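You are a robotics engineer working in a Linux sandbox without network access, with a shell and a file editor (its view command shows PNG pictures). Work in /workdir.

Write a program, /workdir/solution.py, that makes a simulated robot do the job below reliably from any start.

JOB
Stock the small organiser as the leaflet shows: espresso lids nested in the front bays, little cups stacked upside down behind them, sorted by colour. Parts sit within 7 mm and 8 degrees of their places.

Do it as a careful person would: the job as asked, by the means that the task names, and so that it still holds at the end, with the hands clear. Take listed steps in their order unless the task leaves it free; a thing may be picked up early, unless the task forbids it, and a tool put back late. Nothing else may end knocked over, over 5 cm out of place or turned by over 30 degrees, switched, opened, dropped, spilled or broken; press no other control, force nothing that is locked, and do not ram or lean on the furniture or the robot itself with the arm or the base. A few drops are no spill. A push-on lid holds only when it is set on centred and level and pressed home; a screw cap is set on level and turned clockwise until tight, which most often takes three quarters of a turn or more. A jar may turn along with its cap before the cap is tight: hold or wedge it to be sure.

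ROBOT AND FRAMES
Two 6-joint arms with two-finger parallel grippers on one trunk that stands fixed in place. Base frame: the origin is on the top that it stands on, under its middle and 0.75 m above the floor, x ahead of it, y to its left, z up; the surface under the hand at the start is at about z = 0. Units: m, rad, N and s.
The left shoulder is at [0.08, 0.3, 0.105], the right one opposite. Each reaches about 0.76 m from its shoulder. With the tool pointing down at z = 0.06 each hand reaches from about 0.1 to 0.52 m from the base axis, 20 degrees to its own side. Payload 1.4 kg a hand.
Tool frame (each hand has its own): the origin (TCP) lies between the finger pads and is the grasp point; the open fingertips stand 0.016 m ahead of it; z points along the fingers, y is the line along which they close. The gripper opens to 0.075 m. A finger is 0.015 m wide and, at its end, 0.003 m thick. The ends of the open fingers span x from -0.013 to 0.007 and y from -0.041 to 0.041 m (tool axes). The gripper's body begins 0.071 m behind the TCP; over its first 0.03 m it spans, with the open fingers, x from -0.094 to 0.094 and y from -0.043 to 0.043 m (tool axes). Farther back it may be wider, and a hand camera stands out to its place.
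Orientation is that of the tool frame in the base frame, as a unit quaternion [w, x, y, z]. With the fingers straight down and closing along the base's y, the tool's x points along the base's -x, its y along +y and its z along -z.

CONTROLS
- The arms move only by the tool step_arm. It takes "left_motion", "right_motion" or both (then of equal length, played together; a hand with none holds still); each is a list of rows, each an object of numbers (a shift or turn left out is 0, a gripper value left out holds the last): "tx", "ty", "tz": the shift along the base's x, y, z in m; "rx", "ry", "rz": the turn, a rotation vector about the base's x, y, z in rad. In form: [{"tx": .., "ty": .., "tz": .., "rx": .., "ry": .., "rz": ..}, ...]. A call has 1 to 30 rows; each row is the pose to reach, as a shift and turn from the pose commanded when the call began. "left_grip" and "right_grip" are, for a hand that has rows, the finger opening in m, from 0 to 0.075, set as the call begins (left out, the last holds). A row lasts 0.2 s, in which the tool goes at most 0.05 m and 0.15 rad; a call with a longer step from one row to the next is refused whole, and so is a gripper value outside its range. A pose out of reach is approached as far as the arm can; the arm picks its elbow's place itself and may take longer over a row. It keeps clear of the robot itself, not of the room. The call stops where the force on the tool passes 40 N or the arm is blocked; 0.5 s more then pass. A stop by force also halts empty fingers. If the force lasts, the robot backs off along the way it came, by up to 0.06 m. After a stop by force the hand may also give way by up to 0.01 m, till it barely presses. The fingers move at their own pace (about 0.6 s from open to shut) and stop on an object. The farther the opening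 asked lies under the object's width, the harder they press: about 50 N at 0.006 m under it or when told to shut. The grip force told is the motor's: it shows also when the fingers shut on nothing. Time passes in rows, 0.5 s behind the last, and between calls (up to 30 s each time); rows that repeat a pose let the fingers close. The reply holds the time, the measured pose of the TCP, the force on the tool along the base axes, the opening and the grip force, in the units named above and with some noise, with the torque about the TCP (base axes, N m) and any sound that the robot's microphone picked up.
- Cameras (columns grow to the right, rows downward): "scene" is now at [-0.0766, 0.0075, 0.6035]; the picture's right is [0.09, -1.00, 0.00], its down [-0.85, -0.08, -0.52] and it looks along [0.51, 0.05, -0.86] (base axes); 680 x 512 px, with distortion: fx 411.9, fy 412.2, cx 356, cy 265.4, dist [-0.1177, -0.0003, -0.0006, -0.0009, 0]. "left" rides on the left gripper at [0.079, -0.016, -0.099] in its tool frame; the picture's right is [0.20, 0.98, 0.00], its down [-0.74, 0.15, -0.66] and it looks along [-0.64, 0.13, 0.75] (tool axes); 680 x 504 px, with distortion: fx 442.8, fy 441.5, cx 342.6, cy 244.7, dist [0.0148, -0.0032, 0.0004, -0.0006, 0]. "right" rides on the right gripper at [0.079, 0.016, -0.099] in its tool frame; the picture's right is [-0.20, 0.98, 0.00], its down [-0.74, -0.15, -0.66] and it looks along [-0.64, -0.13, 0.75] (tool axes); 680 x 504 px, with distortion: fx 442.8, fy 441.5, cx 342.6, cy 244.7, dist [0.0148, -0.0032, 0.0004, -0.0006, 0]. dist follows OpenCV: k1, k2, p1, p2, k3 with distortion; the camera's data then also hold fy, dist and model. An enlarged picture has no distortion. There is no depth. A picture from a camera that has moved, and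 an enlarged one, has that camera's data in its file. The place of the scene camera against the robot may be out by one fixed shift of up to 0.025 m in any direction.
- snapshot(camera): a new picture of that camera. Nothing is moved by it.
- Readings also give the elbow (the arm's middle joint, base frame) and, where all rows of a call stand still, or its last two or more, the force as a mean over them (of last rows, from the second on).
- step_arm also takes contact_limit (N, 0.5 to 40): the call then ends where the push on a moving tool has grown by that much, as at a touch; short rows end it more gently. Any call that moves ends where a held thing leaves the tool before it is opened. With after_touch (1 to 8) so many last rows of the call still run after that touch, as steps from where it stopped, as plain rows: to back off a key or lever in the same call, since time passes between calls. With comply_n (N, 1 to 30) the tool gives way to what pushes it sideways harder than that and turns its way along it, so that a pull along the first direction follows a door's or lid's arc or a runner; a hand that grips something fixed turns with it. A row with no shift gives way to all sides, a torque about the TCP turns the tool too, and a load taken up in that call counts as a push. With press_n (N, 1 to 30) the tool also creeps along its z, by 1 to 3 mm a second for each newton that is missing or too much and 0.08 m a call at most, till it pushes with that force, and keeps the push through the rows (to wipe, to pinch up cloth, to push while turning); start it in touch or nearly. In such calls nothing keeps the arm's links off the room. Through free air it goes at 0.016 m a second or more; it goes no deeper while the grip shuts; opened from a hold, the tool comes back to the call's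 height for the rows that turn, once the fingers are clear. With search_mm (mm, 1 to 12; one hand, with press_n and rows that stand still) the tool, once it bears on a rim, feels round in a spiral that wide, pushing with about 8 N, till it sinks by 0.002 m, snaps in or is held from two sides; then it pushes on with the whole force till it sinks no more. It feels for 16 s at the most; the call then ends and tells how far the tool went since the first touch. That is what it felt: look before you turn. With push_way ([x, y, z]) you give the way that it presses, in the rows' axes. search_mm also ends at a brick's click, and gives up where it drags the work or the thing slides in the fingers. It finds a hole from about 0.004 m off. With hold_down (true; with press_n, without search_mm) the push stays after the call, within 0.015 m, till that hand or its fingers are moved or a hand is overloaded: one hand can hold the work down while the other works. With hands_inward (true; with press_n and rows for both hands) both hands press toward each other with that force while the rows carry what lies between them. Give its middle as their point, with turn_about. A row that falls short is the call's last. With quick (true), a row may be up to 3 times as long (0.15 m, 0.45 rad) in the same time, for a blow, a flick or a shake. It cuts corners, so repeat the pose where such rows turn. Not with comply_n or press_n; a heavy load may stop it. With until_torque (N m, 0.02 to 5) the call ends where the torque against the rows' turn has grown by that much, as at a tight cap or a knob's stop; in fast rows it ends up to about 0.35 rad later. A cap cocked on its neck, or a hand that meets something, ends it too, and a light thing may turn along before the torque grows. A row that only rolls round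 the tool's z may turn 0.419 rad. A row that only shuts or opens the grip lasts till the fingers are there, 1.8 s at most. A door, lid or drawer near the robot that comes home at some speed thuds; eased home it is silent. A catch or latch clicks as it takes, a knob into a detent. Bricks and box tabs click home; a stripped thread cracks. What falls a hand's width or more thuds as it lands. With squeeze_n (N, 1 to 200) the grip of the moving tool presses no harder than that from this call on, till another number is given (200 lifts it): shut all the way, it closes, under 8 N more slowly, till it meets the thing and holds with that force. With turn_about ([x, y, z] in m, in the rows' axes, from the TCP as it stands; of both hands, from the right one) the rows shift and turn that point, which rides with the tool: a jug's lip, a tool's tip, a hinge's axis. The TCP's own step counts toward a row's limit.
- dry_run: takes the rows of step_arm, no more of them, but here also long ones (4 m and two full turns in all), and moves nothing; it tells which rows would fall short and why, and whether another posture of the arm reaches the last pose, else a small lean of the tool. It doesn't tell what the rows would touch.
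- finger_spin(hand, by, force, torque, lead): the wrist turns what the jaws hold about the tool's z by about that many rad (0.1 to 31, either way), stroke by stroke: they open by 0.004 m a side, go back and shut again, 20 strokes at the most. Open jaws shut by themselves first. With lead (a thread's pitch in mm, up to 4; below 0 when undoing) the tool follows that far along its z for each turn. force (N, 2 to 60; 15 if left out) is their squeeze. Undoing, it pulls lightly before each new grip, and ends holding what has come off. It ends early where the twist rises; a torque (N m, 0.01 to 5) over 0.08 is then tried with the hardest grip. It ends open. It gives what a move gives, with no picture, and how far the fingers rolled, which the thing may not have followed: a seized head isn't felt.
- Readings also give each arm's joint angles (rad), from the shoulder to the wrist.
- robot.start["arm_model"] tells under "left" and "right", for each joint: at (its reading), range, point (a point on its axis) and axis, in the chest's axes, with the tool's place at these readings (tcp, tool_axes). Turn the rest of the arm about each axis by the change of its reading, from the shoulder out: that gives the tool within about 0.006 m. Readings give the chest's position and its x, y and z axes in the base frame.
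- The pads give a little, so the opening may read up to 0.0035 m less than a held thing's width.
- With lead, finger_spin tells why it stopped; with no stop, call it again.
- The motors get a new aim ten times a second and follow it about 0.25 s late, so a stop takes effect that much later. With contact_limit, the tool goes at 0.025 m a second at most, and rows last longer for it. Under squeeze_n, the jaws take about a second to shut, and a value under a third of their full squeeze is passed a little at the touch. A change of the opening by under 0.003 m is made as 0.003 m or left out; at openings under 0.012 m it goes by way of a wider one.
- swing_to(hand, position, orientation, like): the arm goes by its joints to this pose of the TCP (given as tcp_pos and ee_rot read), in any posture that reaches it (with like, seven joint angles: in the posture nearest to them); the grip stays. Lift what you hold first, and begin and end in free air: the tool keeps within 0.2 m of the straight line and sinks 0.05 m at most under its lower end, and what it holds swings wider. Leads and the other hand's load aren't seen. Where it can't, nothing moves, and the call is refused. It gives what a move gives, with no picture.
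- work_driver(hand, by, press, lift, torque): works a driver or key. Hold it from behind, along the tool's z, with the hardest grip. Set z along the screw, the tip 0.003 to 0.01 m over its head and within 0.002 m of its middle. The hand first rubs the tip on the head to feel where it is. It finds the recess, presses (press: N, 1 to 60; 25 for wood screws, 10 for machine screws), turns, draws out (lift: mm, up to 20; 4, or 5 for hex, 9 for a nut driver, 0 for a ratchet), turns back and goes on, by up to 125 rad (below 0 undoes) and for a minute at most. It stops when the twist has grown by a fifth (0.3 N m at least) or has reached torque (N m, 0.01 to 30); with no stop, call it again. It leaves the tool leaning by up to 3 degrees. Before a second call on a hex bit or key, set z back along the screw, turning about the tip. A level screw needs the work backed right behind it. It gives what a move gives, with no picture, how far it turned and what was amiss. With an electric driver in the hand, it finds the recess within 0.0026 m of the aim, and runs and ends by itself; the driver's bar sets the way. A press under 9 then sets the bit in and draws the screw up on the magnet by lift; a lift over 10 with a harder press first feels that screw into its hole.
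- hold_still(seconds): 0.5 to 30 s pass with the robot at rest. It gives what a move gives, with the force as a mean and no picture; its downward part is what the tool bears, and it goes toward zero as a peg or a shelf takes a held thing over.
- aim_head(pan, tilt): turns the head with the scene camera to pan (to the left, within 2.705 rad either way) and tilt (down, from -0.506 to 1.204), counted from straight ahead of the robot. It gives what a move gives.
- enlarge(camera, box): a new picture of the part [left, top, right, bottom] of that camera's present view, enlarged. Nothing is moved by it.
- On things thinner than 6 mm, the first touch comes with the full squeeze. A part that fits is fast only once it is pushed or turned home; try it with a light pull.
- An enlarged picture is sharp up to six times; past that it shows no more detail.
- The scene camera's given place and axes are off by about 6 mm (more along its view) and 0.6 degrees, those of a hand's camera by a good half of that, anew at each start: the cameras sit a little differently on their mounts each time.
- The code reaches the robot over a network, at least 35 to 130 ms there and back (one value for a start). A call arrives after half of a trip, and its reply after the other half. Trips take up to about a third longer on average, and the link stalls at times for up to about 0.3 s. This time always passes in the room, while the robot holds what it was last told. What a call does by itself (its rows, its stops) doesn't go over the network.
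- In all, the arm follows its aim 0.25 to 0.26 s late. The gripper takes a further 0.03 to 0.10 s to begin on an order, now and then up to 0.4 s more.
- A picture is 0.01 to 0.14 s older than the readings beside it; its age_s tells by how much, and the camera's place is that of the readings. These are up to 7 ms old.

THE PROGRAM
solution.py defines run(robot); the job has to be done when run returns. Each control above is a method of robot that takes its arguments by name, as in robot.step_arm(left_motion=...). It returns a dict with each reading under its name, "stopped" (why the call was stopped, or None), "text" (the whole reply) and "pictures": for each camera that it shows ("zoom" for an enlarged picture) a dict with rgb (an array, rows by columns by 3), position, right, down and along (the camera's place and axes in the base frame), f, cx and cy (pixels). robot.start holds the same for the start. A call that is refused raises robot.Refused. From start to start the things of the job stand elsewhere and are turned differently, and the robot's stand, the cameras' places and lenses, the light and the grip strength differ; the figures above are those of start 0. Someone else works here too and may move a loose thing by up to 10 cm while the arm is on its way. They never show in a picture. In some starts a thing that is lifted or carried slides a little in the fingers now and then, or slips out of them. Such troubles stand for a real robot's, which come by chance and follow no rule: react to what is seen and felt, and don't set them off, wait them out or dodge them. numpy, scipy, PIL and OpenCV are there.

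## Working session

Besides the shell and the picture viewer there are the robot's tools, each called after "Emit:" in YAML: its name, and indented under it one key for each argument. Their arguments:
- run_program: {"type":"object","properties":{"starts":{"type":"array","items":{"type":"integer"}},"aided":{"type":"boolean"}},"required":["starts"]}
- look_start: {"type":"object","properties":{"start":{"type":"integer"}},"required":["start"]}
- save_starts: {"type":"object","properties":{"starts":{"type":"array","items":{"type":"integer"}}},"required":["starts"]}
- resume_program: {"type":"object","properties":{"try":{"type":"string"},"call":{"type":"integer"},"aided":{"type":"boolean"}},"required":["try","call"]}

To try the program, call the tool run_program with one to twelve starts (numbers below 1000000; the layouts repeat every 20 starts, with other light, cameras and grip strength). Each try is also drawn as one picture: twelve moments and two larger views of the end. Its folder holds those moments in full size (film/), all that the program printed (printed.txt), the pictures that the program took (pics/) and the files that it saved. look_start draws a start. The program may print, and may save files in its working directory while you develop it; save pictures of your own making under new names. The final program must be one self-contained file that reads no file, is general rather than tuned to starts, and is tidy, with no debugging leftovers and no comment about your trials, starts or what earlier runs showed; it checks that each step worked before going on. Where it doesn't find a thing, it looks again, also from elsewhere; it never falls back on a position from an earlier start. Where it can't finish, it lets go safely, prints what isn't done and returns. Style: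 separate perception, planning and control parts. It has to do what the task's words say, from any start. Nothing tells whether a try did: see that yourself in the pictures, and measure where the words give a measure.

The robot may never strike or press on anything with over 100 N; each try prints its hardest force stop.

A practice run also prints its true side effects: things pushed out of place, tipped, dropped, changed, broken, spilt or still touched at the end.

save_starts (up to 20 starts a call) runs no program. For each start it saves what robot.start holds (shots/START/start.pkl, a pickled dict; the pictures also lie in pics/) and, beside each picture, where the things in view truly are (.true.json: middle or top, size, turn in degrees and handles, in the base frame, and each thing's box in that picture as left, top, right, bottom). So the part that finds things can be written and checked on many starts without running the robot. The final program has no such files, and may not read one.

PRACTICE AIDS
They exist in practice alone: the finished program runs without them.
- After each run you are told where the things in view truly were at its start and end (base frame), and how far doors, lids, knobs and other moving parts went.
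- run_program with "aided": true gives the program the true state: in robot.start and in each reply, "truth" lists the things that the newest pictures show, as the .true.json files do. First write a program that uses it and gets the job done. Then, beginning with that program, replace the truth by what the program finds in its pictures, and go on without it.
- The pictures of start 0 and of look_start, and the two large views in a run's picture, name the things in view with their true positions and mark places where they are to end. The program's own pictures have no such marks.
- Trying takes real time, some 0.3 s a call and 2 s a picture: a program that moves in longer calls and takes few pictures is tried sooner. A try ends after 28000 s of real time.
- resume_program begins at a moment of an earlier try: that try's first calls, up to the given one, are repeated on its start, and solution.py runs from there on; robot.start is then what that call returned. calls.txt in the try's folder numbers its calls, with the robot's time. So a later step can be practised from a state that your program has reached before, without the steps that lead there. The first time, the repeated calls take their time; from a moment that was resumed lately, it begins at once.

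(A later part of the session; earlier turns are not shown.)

```bash
cd /workdir; cat src/e_survey.py src/f_arm_model.py
```

```text
# =============================================================================
# Perception: the whole table in the scene camera
# =============================================================================

GRID_PITCH = 4 * MM
GRID_ORIGIN = np.array([-0.1, -0.64])
GRID = GRID_ORIGIN + GRID_PITCH * np.stack(np.meshgrid(np.arange(210), np.arange(320), indexing="ij"), -1)
TALLEST = 0.15


@dataclass(eq=False)
class Part:
    shape: RoundShape
    colour: str
    pose: np.ndarray    # its yaw is that of the part's mark

    @property
    def place(self):
        return self.pose[:3, 3]

    def __str__(self):
        return f"{self.colour} {self.shape.name} at ({self.place[0]:.3f}, {self.place[1]:.3f})"


def flat_shifts(xs, ys, z=0.0):
    return np.stack(np.meshgrid(xs, ys, [z], indexing="ij"), -1).reshape(-1, 3)


def on_table(view, point):
    """Where the line of sight through the point meets the table."""
    return view.eye + (point - view.eye) * view.eye[2] / (view.eye[2] - point[2])


def find_organiser(view):
    """The organiser anywhere before the robot, in a picture of the whole table."""
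    starts = []
    for x, y, yaw in itertools.product((0.27, 0.41), (-0.2, 0.0, 0.2), np.arange(-30, 31, 5) * DEG):
        shifts = flat_shifts(np.arange(-0.07, 0.07, 0.005), np.arange(-0.1, 0.1, 0.005))
        scores = score_shifts(view, ORGANISER, upright((x, y, 0), yaw), shifts, 2.5)
        starts.append((scores.max(), upright((x, y, 0) + shifts[scores.argmax()], yaw)))
    starts.sort(key=lambda start: -start[0])
    spread = belief(0.02, 0.7 * DEG, yaw=5 * DEG)
    return max((fit_outline(view, ORGANISER, pose, spread) for _, pose in starts[:6]), key=lambda fit: fit.merit)


def find_fixture(view, shape, known):
    """The pose of a large thing that stands square to the table, or None. It is first looked for where it was."""
    spread = belief(0.01, 0.3 * DEG, yaw=3 * DEG, height=1 * MM)
    if known is not None:
        fit = fit_outline(view, shape, known, spread)
        if fit.merit > 0.5:
            return fit.pose
    shifts, fits = flat_shifts(np.arange(0.3, 0.68, 0.004), np.arange(-0.3, 0.3, 0.004)), []
    for pose in (make_pose((0, y, 0)) for y in (-0.3, 0.3)):
        best = shifts[score_shifts(view, shape, pose, shifts, 2.5).argmax()]
        fits.append(fit_outline(view, shape, shifted(pose, best), spread))
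    fit = max(fits, key=lambda fit: fit.merit)
    return fit.pose if fit.merit > 0.45 else known


def round_things(view):
    """Whatever looks like a lid or a cup standing on the table, the likeliest first: (shape, fit)."""
    tile, steps = 0.08, np.arange(-0.04, 0.04, 0.0025)
    xs, ys = 0.08 + tile * np.arange(8), -0.48 + tile * np.arange(13)
    shifts, spread, found = flat_shifts(steps, steps), belief(0.005, 0.3 * DEG, height=0.002), []
    for shape in (LID, CUP):
        scores = np.block([[score_shifts(view, shape, make_pose((x, y, 0)), shifts, 1, 50).reshape(len(steps), -1)
                            for y in ys] for x in xs])
        peaks = np.argwhere((scores >= ndimage.maximum_filter(scores, 9)) & (scores > 0.15))
        for i, j in sorted(peaks, key=lambda peak: -scores[tuple(peak)])[:30]:
            pose = make_pose((xs[0] + steps[0] + 0.0025 * i, ys[0] + steps[0] + 0.0025 * j, 0))
            fit = fit_outline(view, shape, pose, spread, widths=(1.5, 1.0, 0.8))
            if fit.seen > 0.5 and fit.merit > 0.36:
                found.append((shape, fit))
    return sorted(found, key=lambda item: -item[1].merit)


def clutter_heights(view, organiser, known):
    """How high something unknown may stand on each grid cell, where the view shows no table, mat or known hull."""
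    level = np.log(cv2.GaussianBlur(view.rgb, (0, 0), 1.5) + 6)
    sample = view.project(apply(organiser, flat_shifts(np.linspace(-0.18, -0.11, 8), np.linspace(-0.1, 0.1, 12))))
    relative = level - np.median(view.read(sample[None], level)[0], 0)
    slope = np.hypot(*np.gradient(level.mean(2)))
    table = (relative.mean(2) > -1.0) & (relative[..., 0] - relative[..., 2] < 0.3) & (slope < 0.035)
    mat = (relative[..., 0] - relative[..., 1] > 0.3) & (relative[..., 0] > -1.8)
    labels, count = ndimage.label(ndimage.binary_opening(table, np.ones((3, 3))))
    large = np.flatnonzero(np.bincount(labels.ravel(), minlength=count + 1) > 2500)
    bare = np.isin(labels, large[large > 0]) | ndimage.binary_opening(mat, np.ones((3, 3)))
    for hull in known:
        bare |= view.silhouette(hull, 5)
    taken = ndimage.binary_opening(~bare, np.ones((8, 8))).astype(np.float32)
    heights, standing = np.zeros(GRID.shape[:2]), np.ones(GRID.shape[:2], bool)
    for z in np.arange(0, TALLEST + 0.001, 0.01):
        standing &= view.read(view.project(np.dstack([GRID, np.full(GRID.shape[:2], z)])), taken) > 0.5
        heights[standing] = z
    return heights


class Table:
    """What is known of the things on the table."""

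    def __init__(self):
        self.organiser = None
        self.fixtures = {BOARD: None, BIG_ORGANISER: None}
        self.loose = []
        self.carried = []
        self.stocked = {bay: [] for bay in LEAFLET}    # the parts' poses in the organiser
        self.clutter = None

    def lacking(self, bay):
        return bay.count - len(self.stocked[bay])

    def all_found(self):
        return all(len(bay.own(self.loose + self.carried)) >= self.lacking(bay) for bay in LEAFLET)

    def in_bays(self, but=None):
        return [Part(bay.shape, bay.colour, self.organiser @ pose)
                for bay in LEAFLET if bay is not but for pose in self.stocked[bay]]

    def things(self, but_part=None, but_bay=None):
        """The shape and pose of the known things, the organiser aside."""
        fixtures = [(shape, pose) for shape, pose in self.fixtures.items() if pose is not None]
        return fixtures + [(part.shape, part.pose) for part in self.loose + self.in_bays(but_bay) if part is not but_part]

    def hulls(self):
        hulls = [apply(pose, shape.hull()) for shape, pose in [(ORGANISER, self.organiser), *self.things()]]
        big = self.fixtures[BIG_ORGANISER]
        return hulls if big is None else hulls + [apply(big, hull) for hull in BIG_ORGANISER.cup_hulls()]

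    def bay_at(self, place):
        local = apply(inverse(self.organiser), place)
        return next((bay for bay in LEAFLET if np.all(np.abs(local - bay.floor)[:2] < BAY_HALF_SIZE)), None)

    def is_free(self, place):
        """Whether a part that isn't known yet could stand here."""
        outside = np.abs(apply(inverse(self.organiser), place)[:2]) - (ORGANISER.half_depth, ORGANISER.half_width)
        return outside.max() > 0.02 and all(np.linalg.norm(part.place - place) > 0.052 for part in self.loose)


class Surveyor:
    """Keeps the table up to date with the scene camera. The arms must be out of its sight."""
    AIMS = ((0.0, 0.95), (-0.45, 0.95), (0.45, 0.95), (0.0, 1.2))

    def __init__(self, robot, table):
        self.robot, self.table = robot, table
        self.aim = None
        self.lift, self.twist = 0.0, np.eye(3)    # by which the camera's given pose is put right

    def _view(self, picture):
        view = View(picture)
        view.pose = make_pose(view.eye + self.lift * UP, view.pose[:3, :3] @ self.twist)
        return view

    def wide(self, aim):
        if aim != self.aim:
            self.robot.aim_head(pan=aim[0], tilt=aim[1])
            self.aim = aim
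        return self._view(self.robot.snapshot(camera="scene")["pictures"]["scene"])

    def enlarged(self, wide, points):
        """A new, enlarged picture of where these points lie in the wide view."""
        pixels, whole = wide.project(points), np.array([wide.width, wide.height])
        size = whole * np.clip(((np.ptp(pixels, axis=0) + 24) / whole).max(), 1 / 5, 1)
        corner = np.clip((pixels.min(0) + pixels.max(0) - size) / 2, 0, whole - size)
        box = [int(value) for value in (*corner, *(corner + size))]
        return self._view(self.robot.enlarge(camera="scene", box=box)["pictures"]["zoom"])

    def survey(self):
        """Returns whether the organiser was found."""
        for aim in self.AIMS:
            wide = self.wide(aim)
            if self._track_organiser(wide):
                break
        else:
            return False
        if aim != self.AIMS[0]:
            wide = self.wide(self.AIMS[0])
        self.table.fixtures = {shape: find_fixture(wide, shape, pose) for shape, pose in self.table.fixtures.items()}
        self.table.loose = [part for part in self.table.loose if self._still_there(wide, part)]
        if self.table.in_bays():
            self._inspect(wide)
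        self._cover(wide)
        if not self.table.all_found():
            self._discover(wide)
        for aim in self.AIMS[1:]:
            if not self.table.all_found():
                self._discover(self._cover(self.wide(aim)))
        self.table.clutter = clutter_heights(wide, self.table.organiser, self.table.hulls())
        return True

    def _cover(self, view):
        view.cover(apply(self.table.organiser, ORGANISER.hull()), 2)
        for part in self.table.in_bays():
            view.cover(apply(part.pose, part.shape.hull()), 3)
        return view

    def _track_organiser(self, wide):
        known = self.table.organiser
        if known is not None:
            fit = fit_outline(wide, ORGANISER, known, belief(4 * MM, 0.05 * DEG, yaw=2 * DEG, height=0.2 * MM))
            step = difference(fit.pose, known)
            if fit.merit > 0.4 and np.linalg.norm(step[:3]) < 2 * MM and abs(step[5]) < 1 * DEG:
                return True
        fit = find_organiser(wide)
        if fit.merit < 0.35:
            return False
        close = self.enlarged(wide, apply(fit.pose, ORGANISER.hull()))
        tilt = 0.7 * DEG if known is None else 0.1 * DEG
        fit = search_outline(close, ORGANISER, upright(fit.pose[:3, 3], yaw_of(fit.pose)),
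                             belief(0.015, tilt, yaw=2 * DEG), 6 * MM, 8 * MM)
        if fit.merit < 0.4:
            return False
        if known is None:
            level = upright((0, 0, 0), yaw_of(fit.pose))[:3, :3] @ fit.pose[:3, :3].T
            place = close.eye + level @ (fit.pose[:3, 3] - close.eye)
            self.lift, self.twist = -place[2], close.pose[:3, :3].T @ level @ close.pose[:3, :3]
            wide.pose = make_pose(wide.eye + self.lift * UP, wide.pose[:3, :3] @ self.twist)
            self.table.organiser = upright(place * (1, 1, 0), yaw_of(fit.pose))
        else:
            self.table.organiser = upright(on_table(close, fit.pose[:3, 3]), yaw_of(fit.pose))
        return True

    def _inspect(self, wide):
        box = np.vstack([ORGANISER.hull(), *(apply(bay.seat(bay.count - 1), bay.shape.hull()) for bay in LEAFLET)])
        close = self.enlarged(wide, apply(self.table.organiser, box))
        organiser = fit_outline(close, ORGANISER, self.table.organiser, belief(2 * MM, 0.05 * DEG, 1 * DEG, 0.2 * MM))
        log('insp', fit=organiser, err=difference(organiser.pose, self.table.organiser))  #DEV
        for bay in LEAFLET:
            if self.table.stocked[bay]:
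                seat = organiser.pose @ self.table.stocked[bay][-1]
                fit = search_outline(close, CrownShape(bay.shape), seat, belief(4 * MM, 3 * DEG, height=1 * MM), 8 * MM)
                angle = mark_turn(close, bay.shape, fit.pose, bay.colour)
                log('BAY', fit=fit, err=difference(fit.pose, seat), mark=angle, bay=str(bay))  #DEV

    def _still_there(self, wide, part):
        fit = fit_outline(wide, part.shape, part.pose, belief(3 * MM, 0.3 * DEG, height=1 * MM), widths=(1.5, 1.0, 0.8))
        return fit.merit > 0.36 and np.linalg.norm(fit.pose[:3, 3] - part.place) < 4 * MM

    def _discover(self, wide):
        """Adds the parts that the wide view hints at and an enlarged one bears out."""
        hints = [(shape, fit.pose) for shape, fit in round_things(wide)]
        for _ in range(8):
            hints = [hint for hint in hints if self.table.is_free(hint[1][:3, 3])]
            if not hints or self.table.all_found():
                return
            near = [np.linalg.norm(pose[:3, 3] - hints[0][1][:3, 3]) < 0.15 for _, pose in hints]
            group = list(itertools.compress(hints, near))
            hints = list(itertools.compress(hints, np.logical_not(near)))
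            close = self.enlarged(wide, np.vstack([apply(pose, shape.hull()) for shape, pose in group]))
            spread = belief(5 * MM, 0.3 * DEG, height=3 * MM)
            fits = [(shape, search_outline(close, shape, pose, spread, 6 * MM, tries=2)) for shape, pose in group]
            for shape, fit in sorted(fits, key=lambda item: -item[1].merit):
                self._admit(close, shape, fit)

    def _admit(self, view, shape, fit):
        place, colour = on_table(view, fit.pose[:3, 3]), colour_of(view, shape, fit.pose)
        if fit.merit > 0.42 and colour and self.table.is_free(place):
            angle = mark_turn(view, shape, fit.pose, colour)
            if angle is not None or fit.merit > 0.6:
                yaw = yaw_of(fit.pose) + (angle or 0.0)
                self.table.loose.append(Part(shape, colour, upright(place, yaw)))


# =============================================================================
# Planning: the arm's kinematics, and how far its readings are out
# =============================================================================

def tool_pose(position, yaw, lean):
    """Fingers down and closing level, their tips leaning by lean toward the heading yaw."""
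    return make_pose(position, turn(yaw * UP) @ turn((0, -lean, 0)) @ np.diag([-1.0, 1.0, -1.0]))


def all_moved(poses, steps):
    result = poses.copy()
    result[:, :3, 3] += steps[:, :3]
    result[:, :3, :3] = Rotation.from_rotvec(steps[:, 3:]).as_matrix() @ poses[:, :3, :3]
    return result


class ArmModel:
    """Tells joints from tool poses, and learns from pictures where the tool truly is for a reading.

    The error is taken to come from offsets and sag of the joints and from a shift of the whole arm against
    the table as the scene camera has it. All methods take stacks of poses or joint angles.
    """
    SPREADS = np.r_[np.array([1.5, 1.5, 2, 3, 3, 3]) * DEG, np.array([3, 3, 15, 15]) * DEG,
                    np.full(3, 15 * MM), np.full(3, 0.6 * DEG)]
    SCATTER = belief(3 * MM, 0.6 * DEG)

    def __init__(self, model, chest):
        self.used = np.flatnonzero(np.any(model["axis"], axis=1))
        self.rest, self.limits, axes, points = (np.array(model[key])[self.used]
                                                for key in ("at", "range", "axis", "point"))
        self.axes, self.points = axes / np.linalg.norm(axes, axis=1, keepdims=True), points + chest
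        self.tool = make_pose(np.add(model["tcp"], chest),
                              Rotation.from_matrix(np.transpose(model["tool_axes"])).as_matrix())
        self.foot = self.points[0, :2]
        self.side = np.sign(self.foot[1])
        self.errors, self.spread = np.zeros(len(self.SPREADS)), np.diag(self.SPREADS ** 2)
        # The arm is parked out of the scene camera's sight, and comes to the work by way of its gate.
        self.gate, self.parking = (tool_pose(np.r_[self.foot, 0] + ring(0.19, 0.15, np.array([heading]))[0],
                                             heading, 10 * DEG) for heading in self.side * np.array([-45, 70]) * DEG)

    def forget(self, share=1.0):
        """Trusts what has been learnt less by this share."""
        self.errors *= 1 - share
        self.spread += share * (np.diag(self.SPREADS ** 2) - self.spread)

    @property
    def shift(self):
        """Of the whole arm along the table."""
        return self.errors[10:12]

    def heading(self, position):
        return np.arctan2(position[..., 1] - self.foot[1], position[..., 0] - self.foot[0])

    def forward(self, joints):
        """Tool poses as they would be read, and their Jacobians."""
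        poses, axes, points = np.tile(np.eye(4), (len(joints), 1, 1)), [], []
        for axis, point, angles in zip(self.axes, self.points, (joints - self.rest).T):
            axes.append(poses[:, :3, :3] @ axis)
            points.append(poses[:, :3, :3] @ point + poses[:, :3, 3])
            link = np.tile(np.eye(4), (len(joints), 1, 1))
            link[:, :3, :3] = Rotation.from_rotvec(np.outer(angles, axis)).as_matrix()
            link[:, :3, 3] = point - link[:, :3, :3] @ point
            poses = poses @ link
        poses, axes, points = poses @ self.tool, np.stack(axes, 2), np.stack(points, 2)
        return poses, np.concatenate([np.cross(axes, poses[:, :3, 3:] - points, axis=1), axes], 1)

    def _effects(self, joints):
        """How each of the errors moves the tool."""
        poses, jacobians = self.forward(joints)
        to_weight = apply(poses, (-0.03, 0, -0.1)) - poses[:, :3, 3]
        levers = jacobians[:, 2] + np.cross(jacobians[:, 3:], to_weight[:, :, None], axis=1)[:, 2]
        whole = np.tile(np.eye(6), (len(joints), 1, 1))
        whole[:, :3, 3:] = np.cross(np.eye(3)[None], (poses[:, :3, 3] - self.points[0])[:, :, None], axis=1)
        return np.concatenate([jacobians, (jacobians * levers[:, None])[:, :, 1:5], whole], 2)

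    def true_pose(self, reading, joints):
        return moved(reading, self._effects(joints[None])[0] @ self.errors)

    def doubt(self, joints):
        """The covariance of the true pose."""
        effects = self._effects(joints[None])[0]
        return effects @ self.spread @ effects.T + self.SCATTER

    def learn(self, joints, step, spread):
        """Takes in that the tool lay by step (with covariance spread) from where it was believed to be."""
        effects = self._effects(joints[None])[0]
        gain = self.spread @ effects.T @ np.linalg.inv(self.doubt(joints) + spread)
        self.errors += gain @ step
        self.spread -= gain @ effects @ self.spread

    def solve(self, goals, margin=0.0):
        """For true tool poses: the poses to be read there, the joints, and whether the arm gets there."""
        joints = np.tile(self.rest, (len(goals), 1))
        heading = self.heading(apply(goals, (-0.044, 0, -0.165)))
        roll = wrap(np.arctan2(-goals[:, 0, 1], goals[:, 1, 1]) - heading)
        joints[:, 0], joints[:, 5] = heading * np.sign(self.axes[0, 2]), roll * np.sign(self.axes[5, 2])
        weights, readings = np.array([1, 1, 1, 0.2, 0.2, 0.2]), goals
        for count in range(13):
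            joints = np.clip(joints, self.limits[:, 0] + margin, self.limits[:, 1] - margin)
            if count in (5, 9):
                readings = all_moved(goals, -self._effects(joints) @ self.errors)
            poses, jacobians = self.forward(joints)
            turns = Rotation.from_matrix(readings[:, :3, :3] @ poses[:, :3, :3].transpose(0, 2, 1)).as_rotvec()
            lacking, jacobians = np.c_[readings[:, :3, 3] - poses[:, :3, 3], turns] * weights, jacobians * weights[:, None]
            transposed = jacobians.transpose(0, 2, 1)
            steps = np.linalg.solve(transposed @ jacobians + 1e-4 * np.eye(6), transposed @ lacking[..., None])[..., 0]
            joints = joints + steps / np.maximum(np.abs(steps).max(1, keepdims=True) / 0.5, 1)
        return readings, joints, np.linalg.norm(lacking, axis=1) < 1 * MM

    def way(self, start, end, count):
        """True poses from start to end that turn the joints evenly and climb evenly."""
        joints = self.solve(np.array([start, end]))[1]
        joints = np.linspace(joints[0], joints[1], count)
        poses = all_moved(self.forward(joints)[0], self._effects(joints) @ self.errors)
        poses[:, 2, 3] = np.linspace(start[2, 3], end[2, 3], count)
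        poses[0], poses[-1] = start, end
        return poses
```

```bash
cd /workdir; cat src/g_planner.py src/h_control.py
```

```text
# =============================================================================
# Planning: room for the gripper, grasps and routes
# =============================================================================

OPEN = 75 * MM
YAWS = np.arange(72) * 5 * DEG
HOVER = 25 * MM
STANDOFF = make_pose((22 * MM, 0, -75 * MM))    # from a grasp to where the hand's camera first looks


@dataclass(frozen=True)
class Handling:
    """How a shape is held. Both shapes give, so the fingers are set to an opening and not to a force."""
    tip_height: float    # of the fingertips over the part's foot
    axis_at: float       # where the part's axis crosses the fingers, along the tool's z
    width: float         # of the part where it is held
    opened: float        # the opening with which the fingers come to it
    closing: tuple       # the openings to which they then go in turn
    released: float
    drop: float          # how far over its seat on another part it is let go
    leans: dict          # of the tool, in degrees, and what speaks against each


HANDLING = {LID: Handling(0.0, 16 * MM, 64.5 * MM, OPEN, (62 * MM,), 68.5 * MM, 1.5 * MM,
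                          {-30: 3.0, -20: 2.5, -10: 2.0, 0: 1.0, 10: 0.5, 17: 0.0, 24: 0.2, 31: 1.2, 38: 2.5}),
            CUP: Handling(36 * MM, 10 * MM, 50.6 * MM, 65 * MM, (53.5 * MM, 48.3 * MM), 62 * MM, 8 * MM,
                          {0: 1.0, 10: 0.4, 17: 0.0, 24: 0.2, 31: 0.8, 38: 1.5, 45: 2.5})}


def grasp_pose(shape, yaw, lean):
    """The tool in the frame of the part that it holds."""
    tool, handling = tool_pose((0, 0, 0), yaw, lean), HANDLING[shape]
    lowest = apply(tool, np.array([(6, 0, 16), (-6, 0, 16)]) * MM)[:, 2].min()
    on_axis = apply(tool, (7.5 * MM * lean if shape is LID else 0.0, 0, handling.axis_at))
    return shifted(tool, np.r_[-on_axis[:2], handling.tip_height - lowest])


GRASPS = {shape: np.array([[grasp_pose(shape, yaw, lean * DEG) for lean in handling.leans] for yaw in YAWS])
          for shape, handling in HANDLING.items()}


def gripper_points(gap):
    """Points on the wedge-shaped fingers, the gripper's body, the wrist and the camera, in the tool frame."""
    points = []
    for z in (16, 11, 6, 0, -6, -12, -18, -24, -30, -36, -43, -49, -58, -71):
        far, pad = np.interp(z, (-49, -45, -36, 0, 16), (-97, -78, -58, -21, -6)), gap / 2 / MM
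        outer = pad + min(2.6 + 0.29 * (16 - z), 24)
        points += itertools.product(np.linspace(far, 7, 2 + int(-far / 22)), (-outer, -pad, pad, outer), (z,))
    points += itertools.product(np.linspace(-94, 7, 6), np.linspace(-43, 43, 5), (-71, -100))
    points += [(x, y, z) for x, z in ((94, -97), (102, -120), (62, -116), (30, -110)) for y in (-34, 0, 34)]
    points += [p for r, z in ((32, -130), (50, -165), (60, -200))
               for p in ring(r, z, np.arange(8) * np.pi / 4) + (-44, 0, 0)]
    return np.array(points) * MM


def shortfall(value, wanted, unit):
    return (np.maximum(wanted - value, 0) / unit) ** 2


def all_shifted(poses, shifts):
    result = poses.copy()
    result[..., :3, 3] += shifts
    return result


class Room:
    """Tells how far points are from what stands on the table."""
    LAYER, LAYERS = 0.01, 30
    POST_RADIUS = 0.045

    def __init__(self, table, posts):
        self.table, self.posts = table, posts
        floor = np.dstack([GRID, np.zeros(GRID.shape[:2])])
        heights = np.where(table.clutter >= TALLEST, self.LAYER * self.LAYERS, table.clutter)
        heights[self._to_organiser(floor) < 25 * MM] = 0
        if table.fixtures[BIG_ORGANISER] is not None:
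            heights[BIG_ORGANISER.distance(apply(inverse(table.fixtures[BIG_ORGANISER]), floor)) < 60 * MM] = 0
        for part in table.loose:
            heights[np.linalg.norm(GRID - part.place[:2], axis=2) < part.shape.radius + 8 * MM] = 0
        self.field = np.ones((self.LAYERS, *heights.shape))
        for layer in range(1, self.LAYERS):
            taken = heights >= (layer - 0.5) * self.LAYER
            across = cv2.distanceTransform(np.uint8(~taken), cv2.DIST_L2, 5)
            across -= cv2.distanceTransform(np.uint8(taken), cv2.DIST_L2, 5)
            self.field[layer] = np.minimum(across * GRID_PITCH, np.maximum(self.field[layer - 1], 0) + self.LAYER)
        self.field[0] = self.field[1]

    def _to_organiser(self, points, bay=None):
        """The organiser counts as solid but for the given bay."""
        local = apply(inverse(self.table.organiser), points)
        if bay is None:
            return ORGANISER.distance(local)
        return np.maximum(ORGANISER.distance(local), (BAY_HALF_SIZE - np.abs(local - bay.floor)[..., :2]).min(-1))

    def to_known(self, points, without=None, bay=None):
        """The least distance of each set of points from known things, but for one part and one bay's stack."""
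        distances = [self._to_organiser(points, bay)]
        distances += [np.linalg.norm(points[..., :2] - post, axis=-1) - self.POST_RADIUS for post in self.posts]
        box = points.min((0, 1)), points.max((0, 1))
        for shape, pose in self.table.things(without, bay):
            if shape not in HANDLING or np.linalg.norm(np.clip(pose[:3, 3], *box) - pose[:3, 3]) < 0.1:
                distances.append(shape.distance(apply(inverse(pose), points)))
        return np.min(distances, axis=(0, -1))

    def to_clutter(self, points):
        """The same for unknown things; less than 0 inside them."""
        cells = np.concatenate([points[..., 2:] / self.LAYER, (points[..., :2] - GRID_ORIGIN) / GRID_PITCH], -1)
        return ndimage.map_coordinates(self.field, np.moveaxis(cells, -1, 0), order=1, mode="nearest").min(-1)


@dataclass
class Site:
    """The pose of a part where it is taken or set down."""
    pose: np.ndarray
    bay: Bay = None
    hover: float = HOVER    # from this far above, the hand goes straight down
    clear: float = HOVER    # this far above, a held part passes over everything near
    middle: np.ndarray = None    # of the organiser

    def look_from(self, tools):
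        """For tool poses at the site, those from which the hand's camera looks at it first."""
        if self.bay is None:
            return tools @ STANDOFF
        back = np.cross(UP, tools[..., :3, 1])
        beyond = np.maximum(back @ (self.middle - self.pose[:3, 3]), 0)
        return all_shifted(tools, back * (beyond[..., None] + 30 * MM) + self.clear * UP)


@dataclass
class Move:
    hand: str
    part: Part
    grasp: np.ndarray    # the tool in the part's frame
    target: Site
    cost: float


class Planner:
    """Chooses the next move. A part that no one grasp brings into its bay turned right is set down between two."""
    REGRASP_COST = 3.0

    def __init__(self, table, models, failures):
        self.table, self.models, self.failures = table, models, failures
        feet = [model.foot + model.shift for model in models.values()]
        self.room = Room(table, [*feet, np.mean(feet, axis=0) - (0.06, 0)])

    def site_at(self, pose):
        bay = self.table.bay_at(pose[:3, 3])
        if bay is None:
            return Site(pose)
        walls = ORGANISER.height if bay.floor[0] > 0 else ORGANISER.cross_height
        tops = [below[2, 3] + bay.shape.height for below in self.table.stocked[bay]]
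        others = [part.place[2] + part.shape.height for part in self.table.in_bays() if part.shape is bay.shape]
        hover = max([walls, *tops]) + 7 * MM
        clear = max([hover, *others]) + 15 * MM
        return Site(pose, bay, hover - pose[2, 3], clear - pose[2, 3], self.table.organiser[:3, 3])

    def _costs(self, shape, site, part=None, every=1):
        """What speaks against each grasp at this site: hands x yaws x leans, infinite where it can't be done.

        Where only every so many yaws are worked out, those between count as their worse neighbour.
        """
        tools = site.pose @ GRASPS[shape][::every].reshape(-1, 4, 4)
        looks = site.look_from(tools)
        points = gripper_points(HANDLING[shape].opened if site.bay is None else HANDLING[shape].released)
        low, high = apply(tools, points), apply(looks, points)
        room = self.room.to_known(low, part, site.bay)
        costs = shortfall(room, 12 * MM, 6 * MM if site.bay else 4 * MM) + shortfall(room, 3 * MM, 1.5 * MM)
        costs += shortfall(self.room.to_known(high, part, site.bay), 15 * MM, 6 * MM)
        costs += sum(shortfall(self.room.to_clutter(p), 18 * MM, 8 * MM) for p in (low, high))
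        costs[room < -2 * MM] = np.inf
        if site.bay is not None:
            # Leaning far over, or facing the robot, the hand's camera would see too little of the organiser.
            costs += shortfall(-tools[:, 2, 2], np.cos(25 * DEG), 0.03)
            costs[tools[:, :3, 1] @ self.table.organiser[:3, 1] < -0.2] = np.inf
        costs = np.array([costs + self._strain(self.models[hand], tools, looks, points, np.isfinite(costs))
                          for hand in HANDS])
        for hand, failed in self.failures:
            shift = np.linalg.norm(tools[:, :3, 3] - failed[:3, 3], axis=1)
            angle = np.linalg.norm(tools[:, :3, :3] - failed[:3, :3], axis=(1, 2)) / np.sqrt(2)
            costs[HANDS.index(hand)] += 4 * np.exp(-(shift / 0.03) ** 2 - (angle / (20 * DEG)) ** 2)
        costs = costs.reshape(len(HANDS), len(YAWS) // every, -1) + list(HANDLING[shape].leans.values())
        costs = np.repeat(costs, every, axis=1)
        return np.maximum(costs, np.roll(costs, 1 - every, axis=1))

    @staticmethod
    def _strain(model, tools, looks, points, wanted):
        """How far the wrist is twisted, and how near the arm comes to both arms' feet and to the ends of its reach."""
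        strain = np.full(len(tools), np.inf)
        outward = ring(15 * MM, 0, model.heading(tools[:, :3, 3]))
        if wanted.any() and np.linalg.norm(tools[0, :2, 3] - model.foot) < 0.7:
            goals = np.vstack([tools[wanted], looks[wanted], all_shifted(tools, outward)[wanted]])
            readings, joints, reached = model.solve(goals, margin=0.06)
            spare = np.minimum(joints - model.limits[:, 0], model.limits[:, 1] - joints)
            costs = shortfall(spare, 0.25, 0.2).sum(1) + 0.3 * ((joints - model.rest)[:, 4:] ** 2).sum(1)
            plan = apply(readings, points)[..., :2]
            costs += shortfall(np.linalg.norm(plan - model.foot, axis=2).min(1), 66 * MM, 3 * MM)
            costs += shortfall(np.linalg.norm(plan - model.foot * (1, -1), axis=2).min(1), 155 * MM, 10 * MM)
            costs += shortfall(0.42, np.linalg.norm(readings[:, :2, 3] - model.foot, axis=1), 0.08)
            strain[wanted] = np.where(reached, costs, np.inf).reshape(3, -1).max(0)
        return strain

    def _stages(self, shape):
        """Free places on the table, well apart, where a part could be set down: their poses and grasp costs."""
        places = flat_shifts(np.arange(0.13, 0.36, 0.02), np.arange(-0.3, 0.31, 0.02))
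        points = places[:, None] + np.vstack([ring(r, 10 * MM, np.arange(12) * np.pi / 6) for r in (0, 33 * MM)])
        room = np.minimum(self.room.to_known(points), self.room.to_clutter(points))
        spots = []
        for index in np.argsort(-np.minimum(room, 50 * MM) + 0.05 * np.abs(places[:, 1])):
            if room[index] > 15 * MM and all(np.linalg.norm(places[index] - spot) > 0.065 for spot in spots):
                spots.append(places[index])
        return [(pose, self._costs(shape, Site(pose), every=3)) for pose in map(make_pose, spots[:7])]

    def next_move(self, bay, held=None):
        """The cheapest move toward one more part in the bay, or None. held is the move whose part is in the hand."""
        seat, shape = self.site_at(self.table.organiser @ bay.seat(len(self.table.stocked[bay]))), bay.shape
        puts = self._costs(shape, seat)
        turned = np.roll(puts, -round(shape.period / YAWS[1]), axis=1)
        if held is None:
            picks = {part: self._costs(shape, self.site_at(part.pose), part) for part in bay.own(self.table.loose)}
        else:
            picks = {held.part: self._only(held)}
        moves = []
        for part, costs in picks.items():
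            for put, yaw in ((puts, 0.0), (turned, shape.period)):
                moves.append(self._cheapest(part, costs + put, self.site_at(seat.pose @ upright((0, 0, 0), yaw))))
        puts, stages = np.minimum(puts, turned), []
        for part, costs in sorted(picks.items(), key=lambda item: item[1].min()):
            if costs.min() + puts.min() + self.REGRASP_COST < min(move.cost for move in moves):
                stages = stages or self._stages(shape)
                on_the_spot = [(part.pose, costs)] if held is None and not self.table.bay_at(part.place) else []
                moves += [self._by_way_of(part, costs, stage, puts) for stage in stages + on_the_spot]
        return self._best(moves)

    def setting_down(self, held):
        """The cheapest move that just frees the hand, or None."""
        return self._best(self._by_way_of(held.part, self._only(held), stage) for stage in self._stages(held.part.shape))

    @staticmethod
    def _best(moves):
        return min((move for move in moves if np.isfinite(move.cost)), key=lambda move: move.cost, default=None)

    @staticmethod
    def _only(held):
        """Costs that allow no grasp but the one in use."""
        apart = np.abs(GRASPS[held.part.shape] - held.grasp).sum((2, 3))
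        return np.where((np.array(HANDS) == held.hand)[:, None, None] & (apart == apart.min()), 0.0, np.inf)

    @staticmethod
    def _cheapest(part, costs, target):
        hand, yaw, lean = np.unravel_index(np.argmin(costs), costs.shape)
        return Move(HANDS[hand], part, GRASPS[part.shape][yaw, lean], target, costs.min())

    def _by_way_of(self, part, picks, stage, puts=None):
        """The first of two moves, with the part set down on the stage at the turn that suits both best."""
        pose, there = stage
        there = np.array([np.roll(there, -index, axis=1) for index in range(len(YAWS))])
        onward = np.zeros(len(YAWS)) if puts is None else (there + puts).min((1, 2, 3))
        onward = ndimage.maximum_filter1d(onward, 3, mode="wrap") + self.REGRASP_COST
        best = np.argmin((there + picks).min((1, 2, 3)) + onward)
        return self._cheapest(part, there[best] + picks + onward[best], Site(pose @ upright((0, 0, 0), YAWS[best])))

    def route(self, hand, start, end, points):
        """Tool poses from start straight to end, as low as leaves room round these points of the tool."""
        model, routes = self.models[hand], []
        for height in np.arange(min(start[2, 3], end[2, 3]), max(start[2, 3], end[2, 3], 0.2) + 0.01, 0.015):
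            way = model.way(self._raised(model, start, height), self._raised(model, end, height), 16)
            way[:, :3, 3] = np.linspace(way[0, :3, 3], way[-1, :3, 3], len(way))
            swept = apply(way, points)
            cost = shortfall(self.room.to_known(swept), 20 * MM, 8 * MM).sum()
            cost += shortfall(self.room.to_clutter(swept), 20 * MM, 20 * MM).sum() + height / 0.03
            routes.append((cost, [*way, end]))
        return min(routes, key=lambda route: route[0])[1]

    @staticmethod
    def _raised(model, pose, height):
        """The pose lifted to this height, and drawn back toward the arm's gate as far as the arm needs for that."""
        if height <= pose[2, 3]:
            return pose
        back = np.outer(np.linspace(0, 0.3, 7), (model.gate[:3, 3] - pose[:3, 3]) * (1, 1, 0))
        poses = all_shifted(np.tile(pose, (len(back), 1, 1)), back + (height - pose[2, 3]) * UP)
        reached = model.solve(poses, margin=0.03)[2]
        return poses[np.argmax(reached)] if reached.any() else pose


# =============================================================================
# Control: one arm with its gripper and camera
# =============================================================================

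ROW_KEYS = ("tx", "ty", "tz", "rx", "ry", "rz")


class Trouble(Exception):
    """A step did not work out; the table has to be looked at afresh."""


class Arm:
    def __init__(self, robot, name):
        self.robot, self.name, self.state = robot, name, robot.start
        self.model = ArmModel(robot.start["arm_model"][name], robot.start["chest position"])
        self.mount = inverse(self.reading) @ View(robot.start["pictures"][name]).pose

    @property
    def reading(self):
        w, x, y, z = self.state[f"{self.name}_ee_rot"]
        return make_pose(self.state[f"{self.name}_tcp_pos"], Rotation.from_quat([x, y, z, w]).as_matrix())

    @property
    def joints(self):
        return np.array(self.state[f"{self.name}_joint angles"])[self.model.used]

    @property
    def pose(self):
        """Where the tool is believed to be truly."""
        return self.model.true_pose(self.reading, self.joints)

    @property
    def gap(self):
        return self.state[f"{self.name}_finger_gap"]

    @property
    def feels_part(self):
        return self.state[f"{self.name}_grip_force"] > 0.35

    def step(self, steps, grip=None):
        """Plays rows of shifts and turns from the pose last commanded; tells whether they all ran."""
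        options = {f"{self.name}_motion": [dict(zip(ROW_KEYS, map(float, step))) for step in steps]}
        if grip is not None:
            options[f"{self.name}_grip"] = float(grip)
        try:
            self.state = self.robot.step_arm(**options)
        except self.robot.Refused as refusal:
            raise Trouble(f"the {self.name} arm refused a move: {refusal}")
        stop = self.state["stopped"]
        if stop or "out of reach" in self.state["text"]: log('STOP', stop=stop, arm=self)  #DEV
        # A part that gives in the grip may be told as gone while the fingers still bear on it.
        if stop and not ("left the tool" in stop and (self.feels_part or not np.any(steps))):
            raise Trouble(f"the {self.name} arm stopped: {stop}")
        return not stop and "out of reach" not in self.state["text"]

    def grip(self, opening):
        if not self.step([np.zeros(6)], opening):
            self.step([np.zeros(6)])

    def follow(self, goals, pace=0.03, grip=None):
        """Moves through these true poses, pace metres a row. A goal that is just out of reach is passed by."""
        goals = list(self.model.solve(np.array(goals))[0])
        for _ in range(4):
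            if self._play(goals, pace, grip):
                return
            apart = [np.linalg.norm(difference(goal, self.reading) * (1, 1, 1, 0.1, 0.1, 0.1)) for goal in goals]
            goals = goals[min(int(np.argmin(apart)) + 1, len(goals) - 1):]
            if apart[-1] < 6 * MM:
                return
        raise Trouble(f"the {self.name} arm does not get to where it should")

    def _play(self, readings, pace, grip):
        corners = [self.reading, *readings]
        steps = np.array([difference(b, a) for a, b in zip(corners, corners[1:])])
        lengths = np.maximum(np.linalg.norm(steps[:, :3], axis=1) / pace, np.linalg.norm(steps[:, 3:], axis=1) / 0.14)
        marks = np.r_[0, np.cumsum(lengths + 1e-9)]
        places = np.interp(np.linspace(0, marks[-1], int(marks[-1]) + 2), marks, np.arange(len(marks)))
        legs = np.minimum(places.astype(int), len(steps) - 1)
        rows = [moved(corners[leg], (place - leg) * steps[leg]) for leg, place in zip(legs, places)]
        return all(self.step([difference(row, rows[first]) for row in rows[first + 1:first + 21]], grip)
                   for first in range(0, len(rows) - 1, 20))

    def near(self, goal, within):
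        step = difference(goal, self.pose)
        return np.linalg.norm(step[:3]) < within and np.linalg.norm(step[3:]) < 0.6 * DEG * within / MM

    def settle(self, goal, within=2 * MM):
        """Works off what the soft joints leave of the way to goal."""
        for _ in range(2):
            if self.near(goal, within):
                return
            self.follow([goal])
        if not self.near(goal, within + 6 * MM):
            raise Trouble(f"the {self.name} arm does not get to where it should")

    def descend(self, goal):
        """Goes down to goal ever more slowly, so that each leg works off the lag of the one before."""
        for above, pace in ((40 * MM, 0.015), (20 * MM, 0.012), (8 * MM, 0.008), (0.0, 0.004)):
            stage = shifted(goal, above * UP)
            if self.pose[2, 3] > stage[2, 3] + 0.35 * above:
                self.follow([stage], pace)
                log('down', err=difference(goal, self.pose), arm=self)  #DEV
                lacking = stage[:3, 3] - self.pose[:3, 3]
                if np.linalg.norm(np.minimum(lacking, (np.inf, np.inf, 0))) > 8 * MM:
                    raise Trouble(f"something is in the {self.name} hand's way")
        if self.pose[2, 3] > goal[2, 3] + 2 * MM:
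            self.follow([goal])
            log('down+', err=difference(goal, self.pose), arm=self)  #DEV

    def picture(self):
        return self.robot.snapshot(camera=self.name)["pictures"][self.name]

    def view(self, picture=None):
        """A picture of the hand's camera from where it is now, with the fingers masked."""
        view = View(picture or self.picture(), self.pose @ self.mount)
        for hull in FingersShape(self.gap).hulls():
            view.cover(apply(self.pose, hull))
        return view

    def find_mount(self, picture):
        """Measures the camera's true place on the gripper from how it sees the fingers; tells if that worked."""
        fit = search_outline(View(picture, self.mount), FingersShape(self.gap), np.eye(4),
                             belief(3 * MM, 0.3 * DEG), 8 * MM, 4 * MM)
        log('mount', fit=fit, err=difference(fit.pose, np.eye(4)))  #DEV
        if fit.support > 0.55:
            self.mount = inverse(fit.pose) @ self.mount
        return fit.support > 0.55

    def locate(self, view, shape, pose, lately=None):
        """Finds a thing that stands near pose, and learns from that where the tool is.

        Returns the thing's pose as the tool now has it, or None; lately is what the look just before returned.
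        The view's pose is brought up to date.
        """
        tool, carry = self.pose, np.eye(6)
        carry[:3, 3:] = np.cross(np.eye(3), pose[:3, 3] - tool[:3, 3]).T
        if lately is None:
            doubt = carry @ self.model.doubt(self.joints) @ carry.T
            reach = min(5 * MM + 2.5 * np.sqrt(np.diag(doubt)[:3].max()), 0.06)
            turns = np.outer((0, -4, 4) if shape is ORGANISER else 0, UP) * DEG
            spread = 2 * doubt + belief(reach / 2, 0.0, yaw=3 * DEG, height=0.0)
            fit = search_outline(view, shape, pose, spread, reach, min(reach / 2, 0.016), turns)
        else:
            fit = search_outline(view, shape, lately, belief(3 * MM, 0.7 * DEG), 4 * MM, tries=2)
        log('locate', fit=fit, err=difference(fit.pose, pose if lately is None else lately), again=lately is not None)  #DEV
        if lately is not None and (fit.seen < 0.1 or fit.seen < 0.2 and 0.33 < fit.support < 0.45):
            return lately
        if fit.support < (0.45 if shape is ORGANISER else 0.37) or fit.seen < 0.1:
            self.model.forget(0.05)
            return None
        in_tool = inverse(tool) @ fit.pose
        noise = belief(2 * MM, 0.1 * DEG, yaw=0.5 * DEG if shape is ORGANISER else 1.0, height=0.5 * MM)
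        back = np.linalg.inv(carry)
        self.model.learn(self.joints, back @ difference(pose, fit.pose), back @ (4 * fit.spread + noise) @ back.T)
        view.pose = self.pose @ self.mount
        return self.pose @ in_tool

    def see_held(self, view, part, in_hand):
        """The part's pose in the tool, looked for near in_hand; None if it isn't there. The view then masks it."""
        closing = in_hand[1, :3]
        squeeze = min(self.gap / HANDLING[part.shape].width, 1.0)
        warp = np.eye(3) + (squeeze - 1) * np.outer(closing, closing)
        fit = search_outline(view, SqueezedShape(part.shape, warp), self.pose @ in_hand,
                             belief(4 * MM, 3 * DEG), 8 * MM)
        if fit.support < 0.42:
            log('held?', fit=fit, arm=self)  #DEV
            return None
        angle = mark_turn(view, part.shape, fit.pose @ make_pose(rotation=warp), part.colour)
        seen = fit.pose @ upright((0, 0, 0), angle if angle and abs(angle) < 25 * DEG else 0.0)
        log('held', fit=fit, err=difference(seen, self.pose @ in_hand), arm=self, mark=angle)  #DEV
        view.cover(apply(seen, part.shape.hull()))
        return inverse(self.pose) @ seen
```

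```bash
cd /workdir; cat src/i_job.py rec.py; cat ed.py
```

```text
# =============================================================================
# The job
# =============================================================================

class Job:
    """Moves one part at a time, and looks over the table with both arms at rest before each move."""
    PATIENCE = 7      # steps in a row that may fail
    MOST_STEPS = 70

    def __init__(self, robot):
        self.robot, self.table = robot, Table()
        self.surveyor = Surveyor(robot, self.table)
        self.arms = {hand: Arm(robot, hand) for hand in HANDS}
        self.planner = None
        self.uncalibrated = list(self.arms.values())
        self.away = None       # the arm that isn't at rest
        self.way_out = None    # the height to which it must rise before it may go sideways
        self.held = None       # the move whose part is in the hand
        self.in_hand = None    # that part's pose in the tool
        self.aim = None        # the hand and the tool pose that are being tried
        self.failures = []     # those that did not work

    def run(self):
        for arm in self.arms.values():
            self.withdraw(arm)
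        failed = 0
        for _ in range(self.MOST_STEPS):
            try:
                self.survey()
                if not self.next_step():
                    break
                failed = 0
            except Trouble as trouble:
                print(f"Trying again, because {trouble}.")
                self.failures += [self.aim] if self.aim else []
                failed += 1
            self.aim = None
            self.go_to_rest()
            if failed >= self.PATIENCE:
                break
        self.free_hand()
        self.report()

    def next_step(self):
        """Returns whether there was anything left to do."""
        bay = next((bay for bay in LEAFLET if self.table.lacking(bay)), None)
        if bay is None:
            return False
        if self.uncalibrated:
            self.calibrate(self.uncalibrated[0])
            return True
        move = self.planner.next_move(bay, self.held)
        if move is None:
            raise Trouble(f"none of the {bay} can be found or reached")
        log('MOVE', move=move)  #DEV
        if self.held is None:
            self.pick(move)
        if move.target.bay is None:
            self.set_down(move)
        else:
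            self.stock(move)
        return True

    def free_hand(self):
        """Sets down whatever is still held."""
        for _ in range(3):
            move = self.held and self.planner.setting_down(self.held)
            if move is None:
                return
            try:
                self.set_down(move)
            except Trouble as trouble:
                print(f"Setting down again, because {trouble}.")
                self.failures.append(self.aim)
            self.go_to_rest()

    def report(self):
        for bay in LEAFLET:
            if self.table.lacking(bay):
                print(f"Not done: {self.table.lacking(bay)} of the {bay} not in place.")

    def survey(self):
        self.table.carried = [self.held.part] if self.held else []
        if not self.surveyor.survey():
            raise Trouble("the organiser is not to be seen")
        self.planner = Planner(self.table, {hand: arm.model for hand, arm in self.arms.items()}, self.failures)
        log('survey', table=self.table)  #DEV

    # ---- Getting about

    def withdraw(self, arm):
        """Takes an arm from where it starts out of the scene camera's sight."""
        found = arm.find_mount(self.robot.start["pictures"][arm.name])
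        model = arm.model
        arm.follow([*model.way(arm.pose, model.gate, 8), *model.way(model.gate, model.parking, 12)], grip=OPEN)
        if not found:
            arm.find_mount(arm.picture())

    def route(self, arm, start, end):
        points = gripper_points(arm.gap)
        if self.held:
            points = np.vstack([points, apply(self.in_hand, self.held.part.shape.hull())])
        return self.planner.route(arm.name, start, end, points)

    def travel(self, arm, goal):
        lead = [arm.pose] if self.away is arm else arm.model.way(arm.pose, arm.model.gate, 12)
        self.away = arm
        arm.follow([*lead, *self.route(arm, lead[-1], goal)])
        arm.settle(goal, 10 * MM)

    def rise(self, arm):
        if self.way_out is not None:
            arm.follow([shifted(arm.pose, (self.way_out - arm.pose[2, 3]) * UP)], pace=0.01)
            self.way_out = None

    def go_to_rest(self):
        for _ in range(3):
            arm = self.away
            if arm is None:
                return
            try:
                self.rise(arm)
                if self.held:
                    self.check_hold(arm)
                gate = arm.model.gate
                arm.follow([*self.route(arm, arm.pose, gate), *arm.model.way(gate, arm.model.parking, 12)],
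                           grip=None if self.held else OPEN)
                self.away = None
            except Trouble as trouble:
                print(f"Drawing back again, because {trouble}.")

    # ---- Looking with a hand's camera

    def calibrate(self, arm):
        """Learns how far the arm's readings are out, by looking at the organiser from two sides."""
        organiser, side = self.table.organiser, arm.model.side
        arm.model.forget()
        for (x, y, z), yaw, lean in (((-0.10, 0.07, 0.125), -20, 15), ((-0.06, 0.12, 0.135), -75, 20)):
            self.travel(arm, organiser @ tool_pose((x, side * y, z), side * yaw * DEG, lean * DEG))
            self.sight_organiser(arm, arm.view())
        self.go_to_rest()
        self.survey()
        if np.linalg.norm(difference(self.table.organiser, organiser) * (1, 1, 1, 0.1, 0.1, 0.1)) > 4 * MM:
            raise Trouble("the organiser has been moved")
        self.uncalibrated.remove(arm)

    def sight_organiser(self, arm, view, lately=None):
        for part in self.table.in_bays():
            if part.shape is CUP:
                view.cover(apply(part.pose, CUP.hull()), 8)
        found = arm.locate(view, ORGANISER, self.table.organiser, lately)
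        if found is None:
            raise Trouble("the organiser is not where it was")
        return upright(found[:3, 3], yaw_of(found))

    def sight_part(self, arm, part, lately=None):
        view = arm.view()
        found = arm.locate(view, part.shape, part.pose, lately)
        if found is None:
            raise Trouble(f"the {part} is not there")
        angle = mark_turn(view, part.shape, found, part.colour)
        log('mark', mark=angle)  #DEV
        if angle is not None:
            part.pose = upright(part.place, yaw_of(found) + angle)
            if abs(angle) > 12 * DEG:
                raise Trouble(f"the {part} is turned otherwise than it seemed")
        return upright(found[:3, 3], yaw_of(part.pose))

    def check_hold(self, arm):
        """Makes sure that the part is in the hand and notes how it sits; returns the view of that."""
        view, part = arm.view(), self.held.part
        seen = arm.see_held(view, part, self.in_hand)
        if seen is None:
            self.held = None
            raise Trouble(f"the {part.colour} {part.shape.name} is not in the hand")
        self.in_hand = seen
        return view

    # ---- Handling a part

    def pick(self, move):
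        arm, part, handling = self.arms[move.hand], move.part, HANDLING[move.part.shape]
        site = self.planner.site_at(part.pose)
        self.aim = move.hand, part.pose @ move.grasp
        self.travel(arm, site.look_from(part.pose @ move.grasp))
        pose = self.sight_part(arm, part)
        hover = shifted(pose @ move.grasp, site.hover * UP)
        arm.follow([hover], grip=handling.opened)
        arm.settle(hover)
        pose = self.sight_part(arm, part, pose)
        self.way_out = hover[2, 3]
        arm.descend(pose @ move.grasp)
        if part.shape is LID and site.bay is None:
            arm.step([(0, 0, -2 * MM, 0, 0, 0)])
        for opening in handling.closing:
            arm.grip(opening)
        log('grip', err=difference(pose @ move.grasp, arm.pose), arm=arm)  #DEV
        self.table.loose.remove(part)
        self.held, self.in_hand = move, inverse(arm.pose) @ pose
        self.rise(arm)
        self.check_hold(arm)

    def tool_for(self, pose):
        return pose @ inverse(self.in_hand)

    def let_go(self, arm, site, pose, opening):
        """Lowers the held part from over the site to pose, and rises without it."""
        self.way_out = self.tool_for(site.pose)[2, 3] + site.hover
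        arm.descend(self.tool_for(pose))
        arm.grip(opening)
        log('open', err=difference(self.tool_for(pose), arm.pose), arm=arm)  #DEV
        self.held = None
        self.rise(arm)

    def set_down(self, move):
        arm, site = self.arms[move.hand], move.target
        self.aim = move.hand, site.pose @ move.grasp
        self.travel(arm, shifted(self.tool_for(site.pose), site.hover * UP))
        self.check_hold(arm)
        self.let_go(arm, site, shifted(site.pose, 1.5 * MM * UP), HANDLING[move.part.shape].opened)
        self.table.loose.append(Part(move.part.shape, move.part.colour, site.pose))

    def stock(self, move):
        arm, site, bay = self.arms[move.hand], move.target, move.target.bay
        seat, handling = inverse(self.table.organiser) @ site.pose, HANDLING[bay.shape]
        self.aim = move.hand, site.pose @ move.grasp
        self.travel(arm, site.look_from(self.tool_for(site.pose)))
        organiser = self.sight_organiser(arm, self.check_hold(arm))
        tool = self.tool_for(organiser @ seat)
        arm.follow([shifted(tool, site.clear * UP), shifted(tool, site.hover * UP)], pace=0.015)
        arm.settle(shifted(tool, site.hover * UP))
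        organiser = self.sight_organiser(arm, self.check_hold(arm), organiser)
        drop = handling.drop if self.table.stocked[bay] else 2.5 * MM
        self.let_go(arm, site, shifted(organiser @ seat, drop * UP), handling.released)
        self.table.stocked[bay].append(seat)
        arm.follow([shifted(tool, site.clear * UP)], grip=OPEN)


def run(robot):
    Job(robot).run()


# ---- dev recording
import pickle as _pk, time as _tm
class Rec:
    def __init__(s,robot):
        s._r=robot; s.start=robot.start; s.Refused=robot.Refused; s.log=[('start',{},robot.start)]; s.truth=robot.start.get('truth'); s.t=0
    def __getattr__(s,n):
        f=getattr(s._r,n)
        def g(**a):
            r=f(**a); s.log.append((n,a,r)); s.t=r.get('time_s',s.t)
            if r.get('truth'): s.truth=r['truth']
            return r
        return g
    def save(s): _pk.dump(s.log,open('log.pkl','wb'))
np.set_printoptions(precision=1,suppress=True,linewidth=200)
def md(d): return np.r_[d[:3]/MM,d[3:]/DEG]
_R=None; _F=None; _print=print
def print(*a):
    _print(*a)
    if _F: _print('%d t%.0f !!'%(len(_R.log)-1,_R.t),*a,file=_F,flush=True)
def log(tag,fit=None,err=None,arm=None,move=None,table=None,**k):
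    o=['%d t%.0f'%(len(_R.log)-1,_R.t) if _R else '',tag]
    if fit is not None: o.append('s%.2f v%.2f'%(fit.support,fit.seen))
    if err is not None: o.append(str(md(err)))
    if arm is not None: o.append('gap %.1f/%.1f Fz %.1f'%(arm.gap/MM,arm.state[arm.name+'_grip_force'],arm.state[arm.name+'_force'][2]))
    if 'mark' in k: m=k.pop('mark'); o.append('mark '+('None' if m is None else '%.0f'%(m/DEG)))
    if move is not None:
        G=move.part.pose@move.grasp; Q=move.target.pose@move.grasp; yaw=lambda G: np.arctan2(-G[0,1],G[1,1])/DEG
        o.append('%s %s lean %.0f yaw %.0f -> %.0f %s cost %.1f'%(move.part,move.hand,np.arcsin(-move.grasp[2,0]*-1)/DEG*-1,yaw(G),yaw(Q),'BAY' if move.target.bay else move.target.pose[:2,3]/MM,move.cost))
    if table is not None:
        o.append('org %s %.1f loose %d all %s'%(table.organiser[:2,3]/MM,yaw_of(table.organiser)/DEG,len(table.loose),table.all_found()))
    if k: o.append(str(k))
    if tag in('SEAT','survey') and _R and _R.truth:
        T=_R.truth if isinstance(_R.truth,list) else _R.truth['things']
        org=[t for t in T if t['name']=='small organiser']
        if org and tag=='survey':
            O=upright((*org[0]['centre'][:2],0),(org[0]['yaw']+90)*DEG)
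            for t in T:
                if t['name'] in('espresso lid','little paper cup'):
                    p=apply(inverse(O),t['centre'])/MM
                    if abs(p[0])<80 and abs(p[1])<101: o.append('\n      TRUE %s %s z %.0f yaw %.0f tilt %s'%(t['name'][-3:],np.array([p[0]-np.sign(p[0])*38.3,p[1]-np.sign(p[1])*49.5]),t['foot_top_z'][0]*1000,t['yaw']-org[0]['yaw'],t['tilt']))
                    elif t['tilt']>3: o.append('\n      TRUE TIPPED %s'%t)
    _print(*o,file=_F,flush=True)
_run=run
def run(robot):
    global _R,_F
    _R=Rec(robot); _F=open('dev.txt','w')
    try: _run(_R)
    finally: _R.save()
def sub(f,a,b,n=1):
    f='/workdir/src/'+f if '/' not in f else f
    s=open(f).read(); assert a in s,(f,a); open(f,'w').write(s.replace(a,b,n))
def between(f,a,b,new):
    f='/workdir/src/'+f if '/' not in f else f
    s=open(f).read(); i=s.index(a); j=s.index(b,i+1) if b else len(s); open(f,'w').write(s[:i]+new+s[j:])
```

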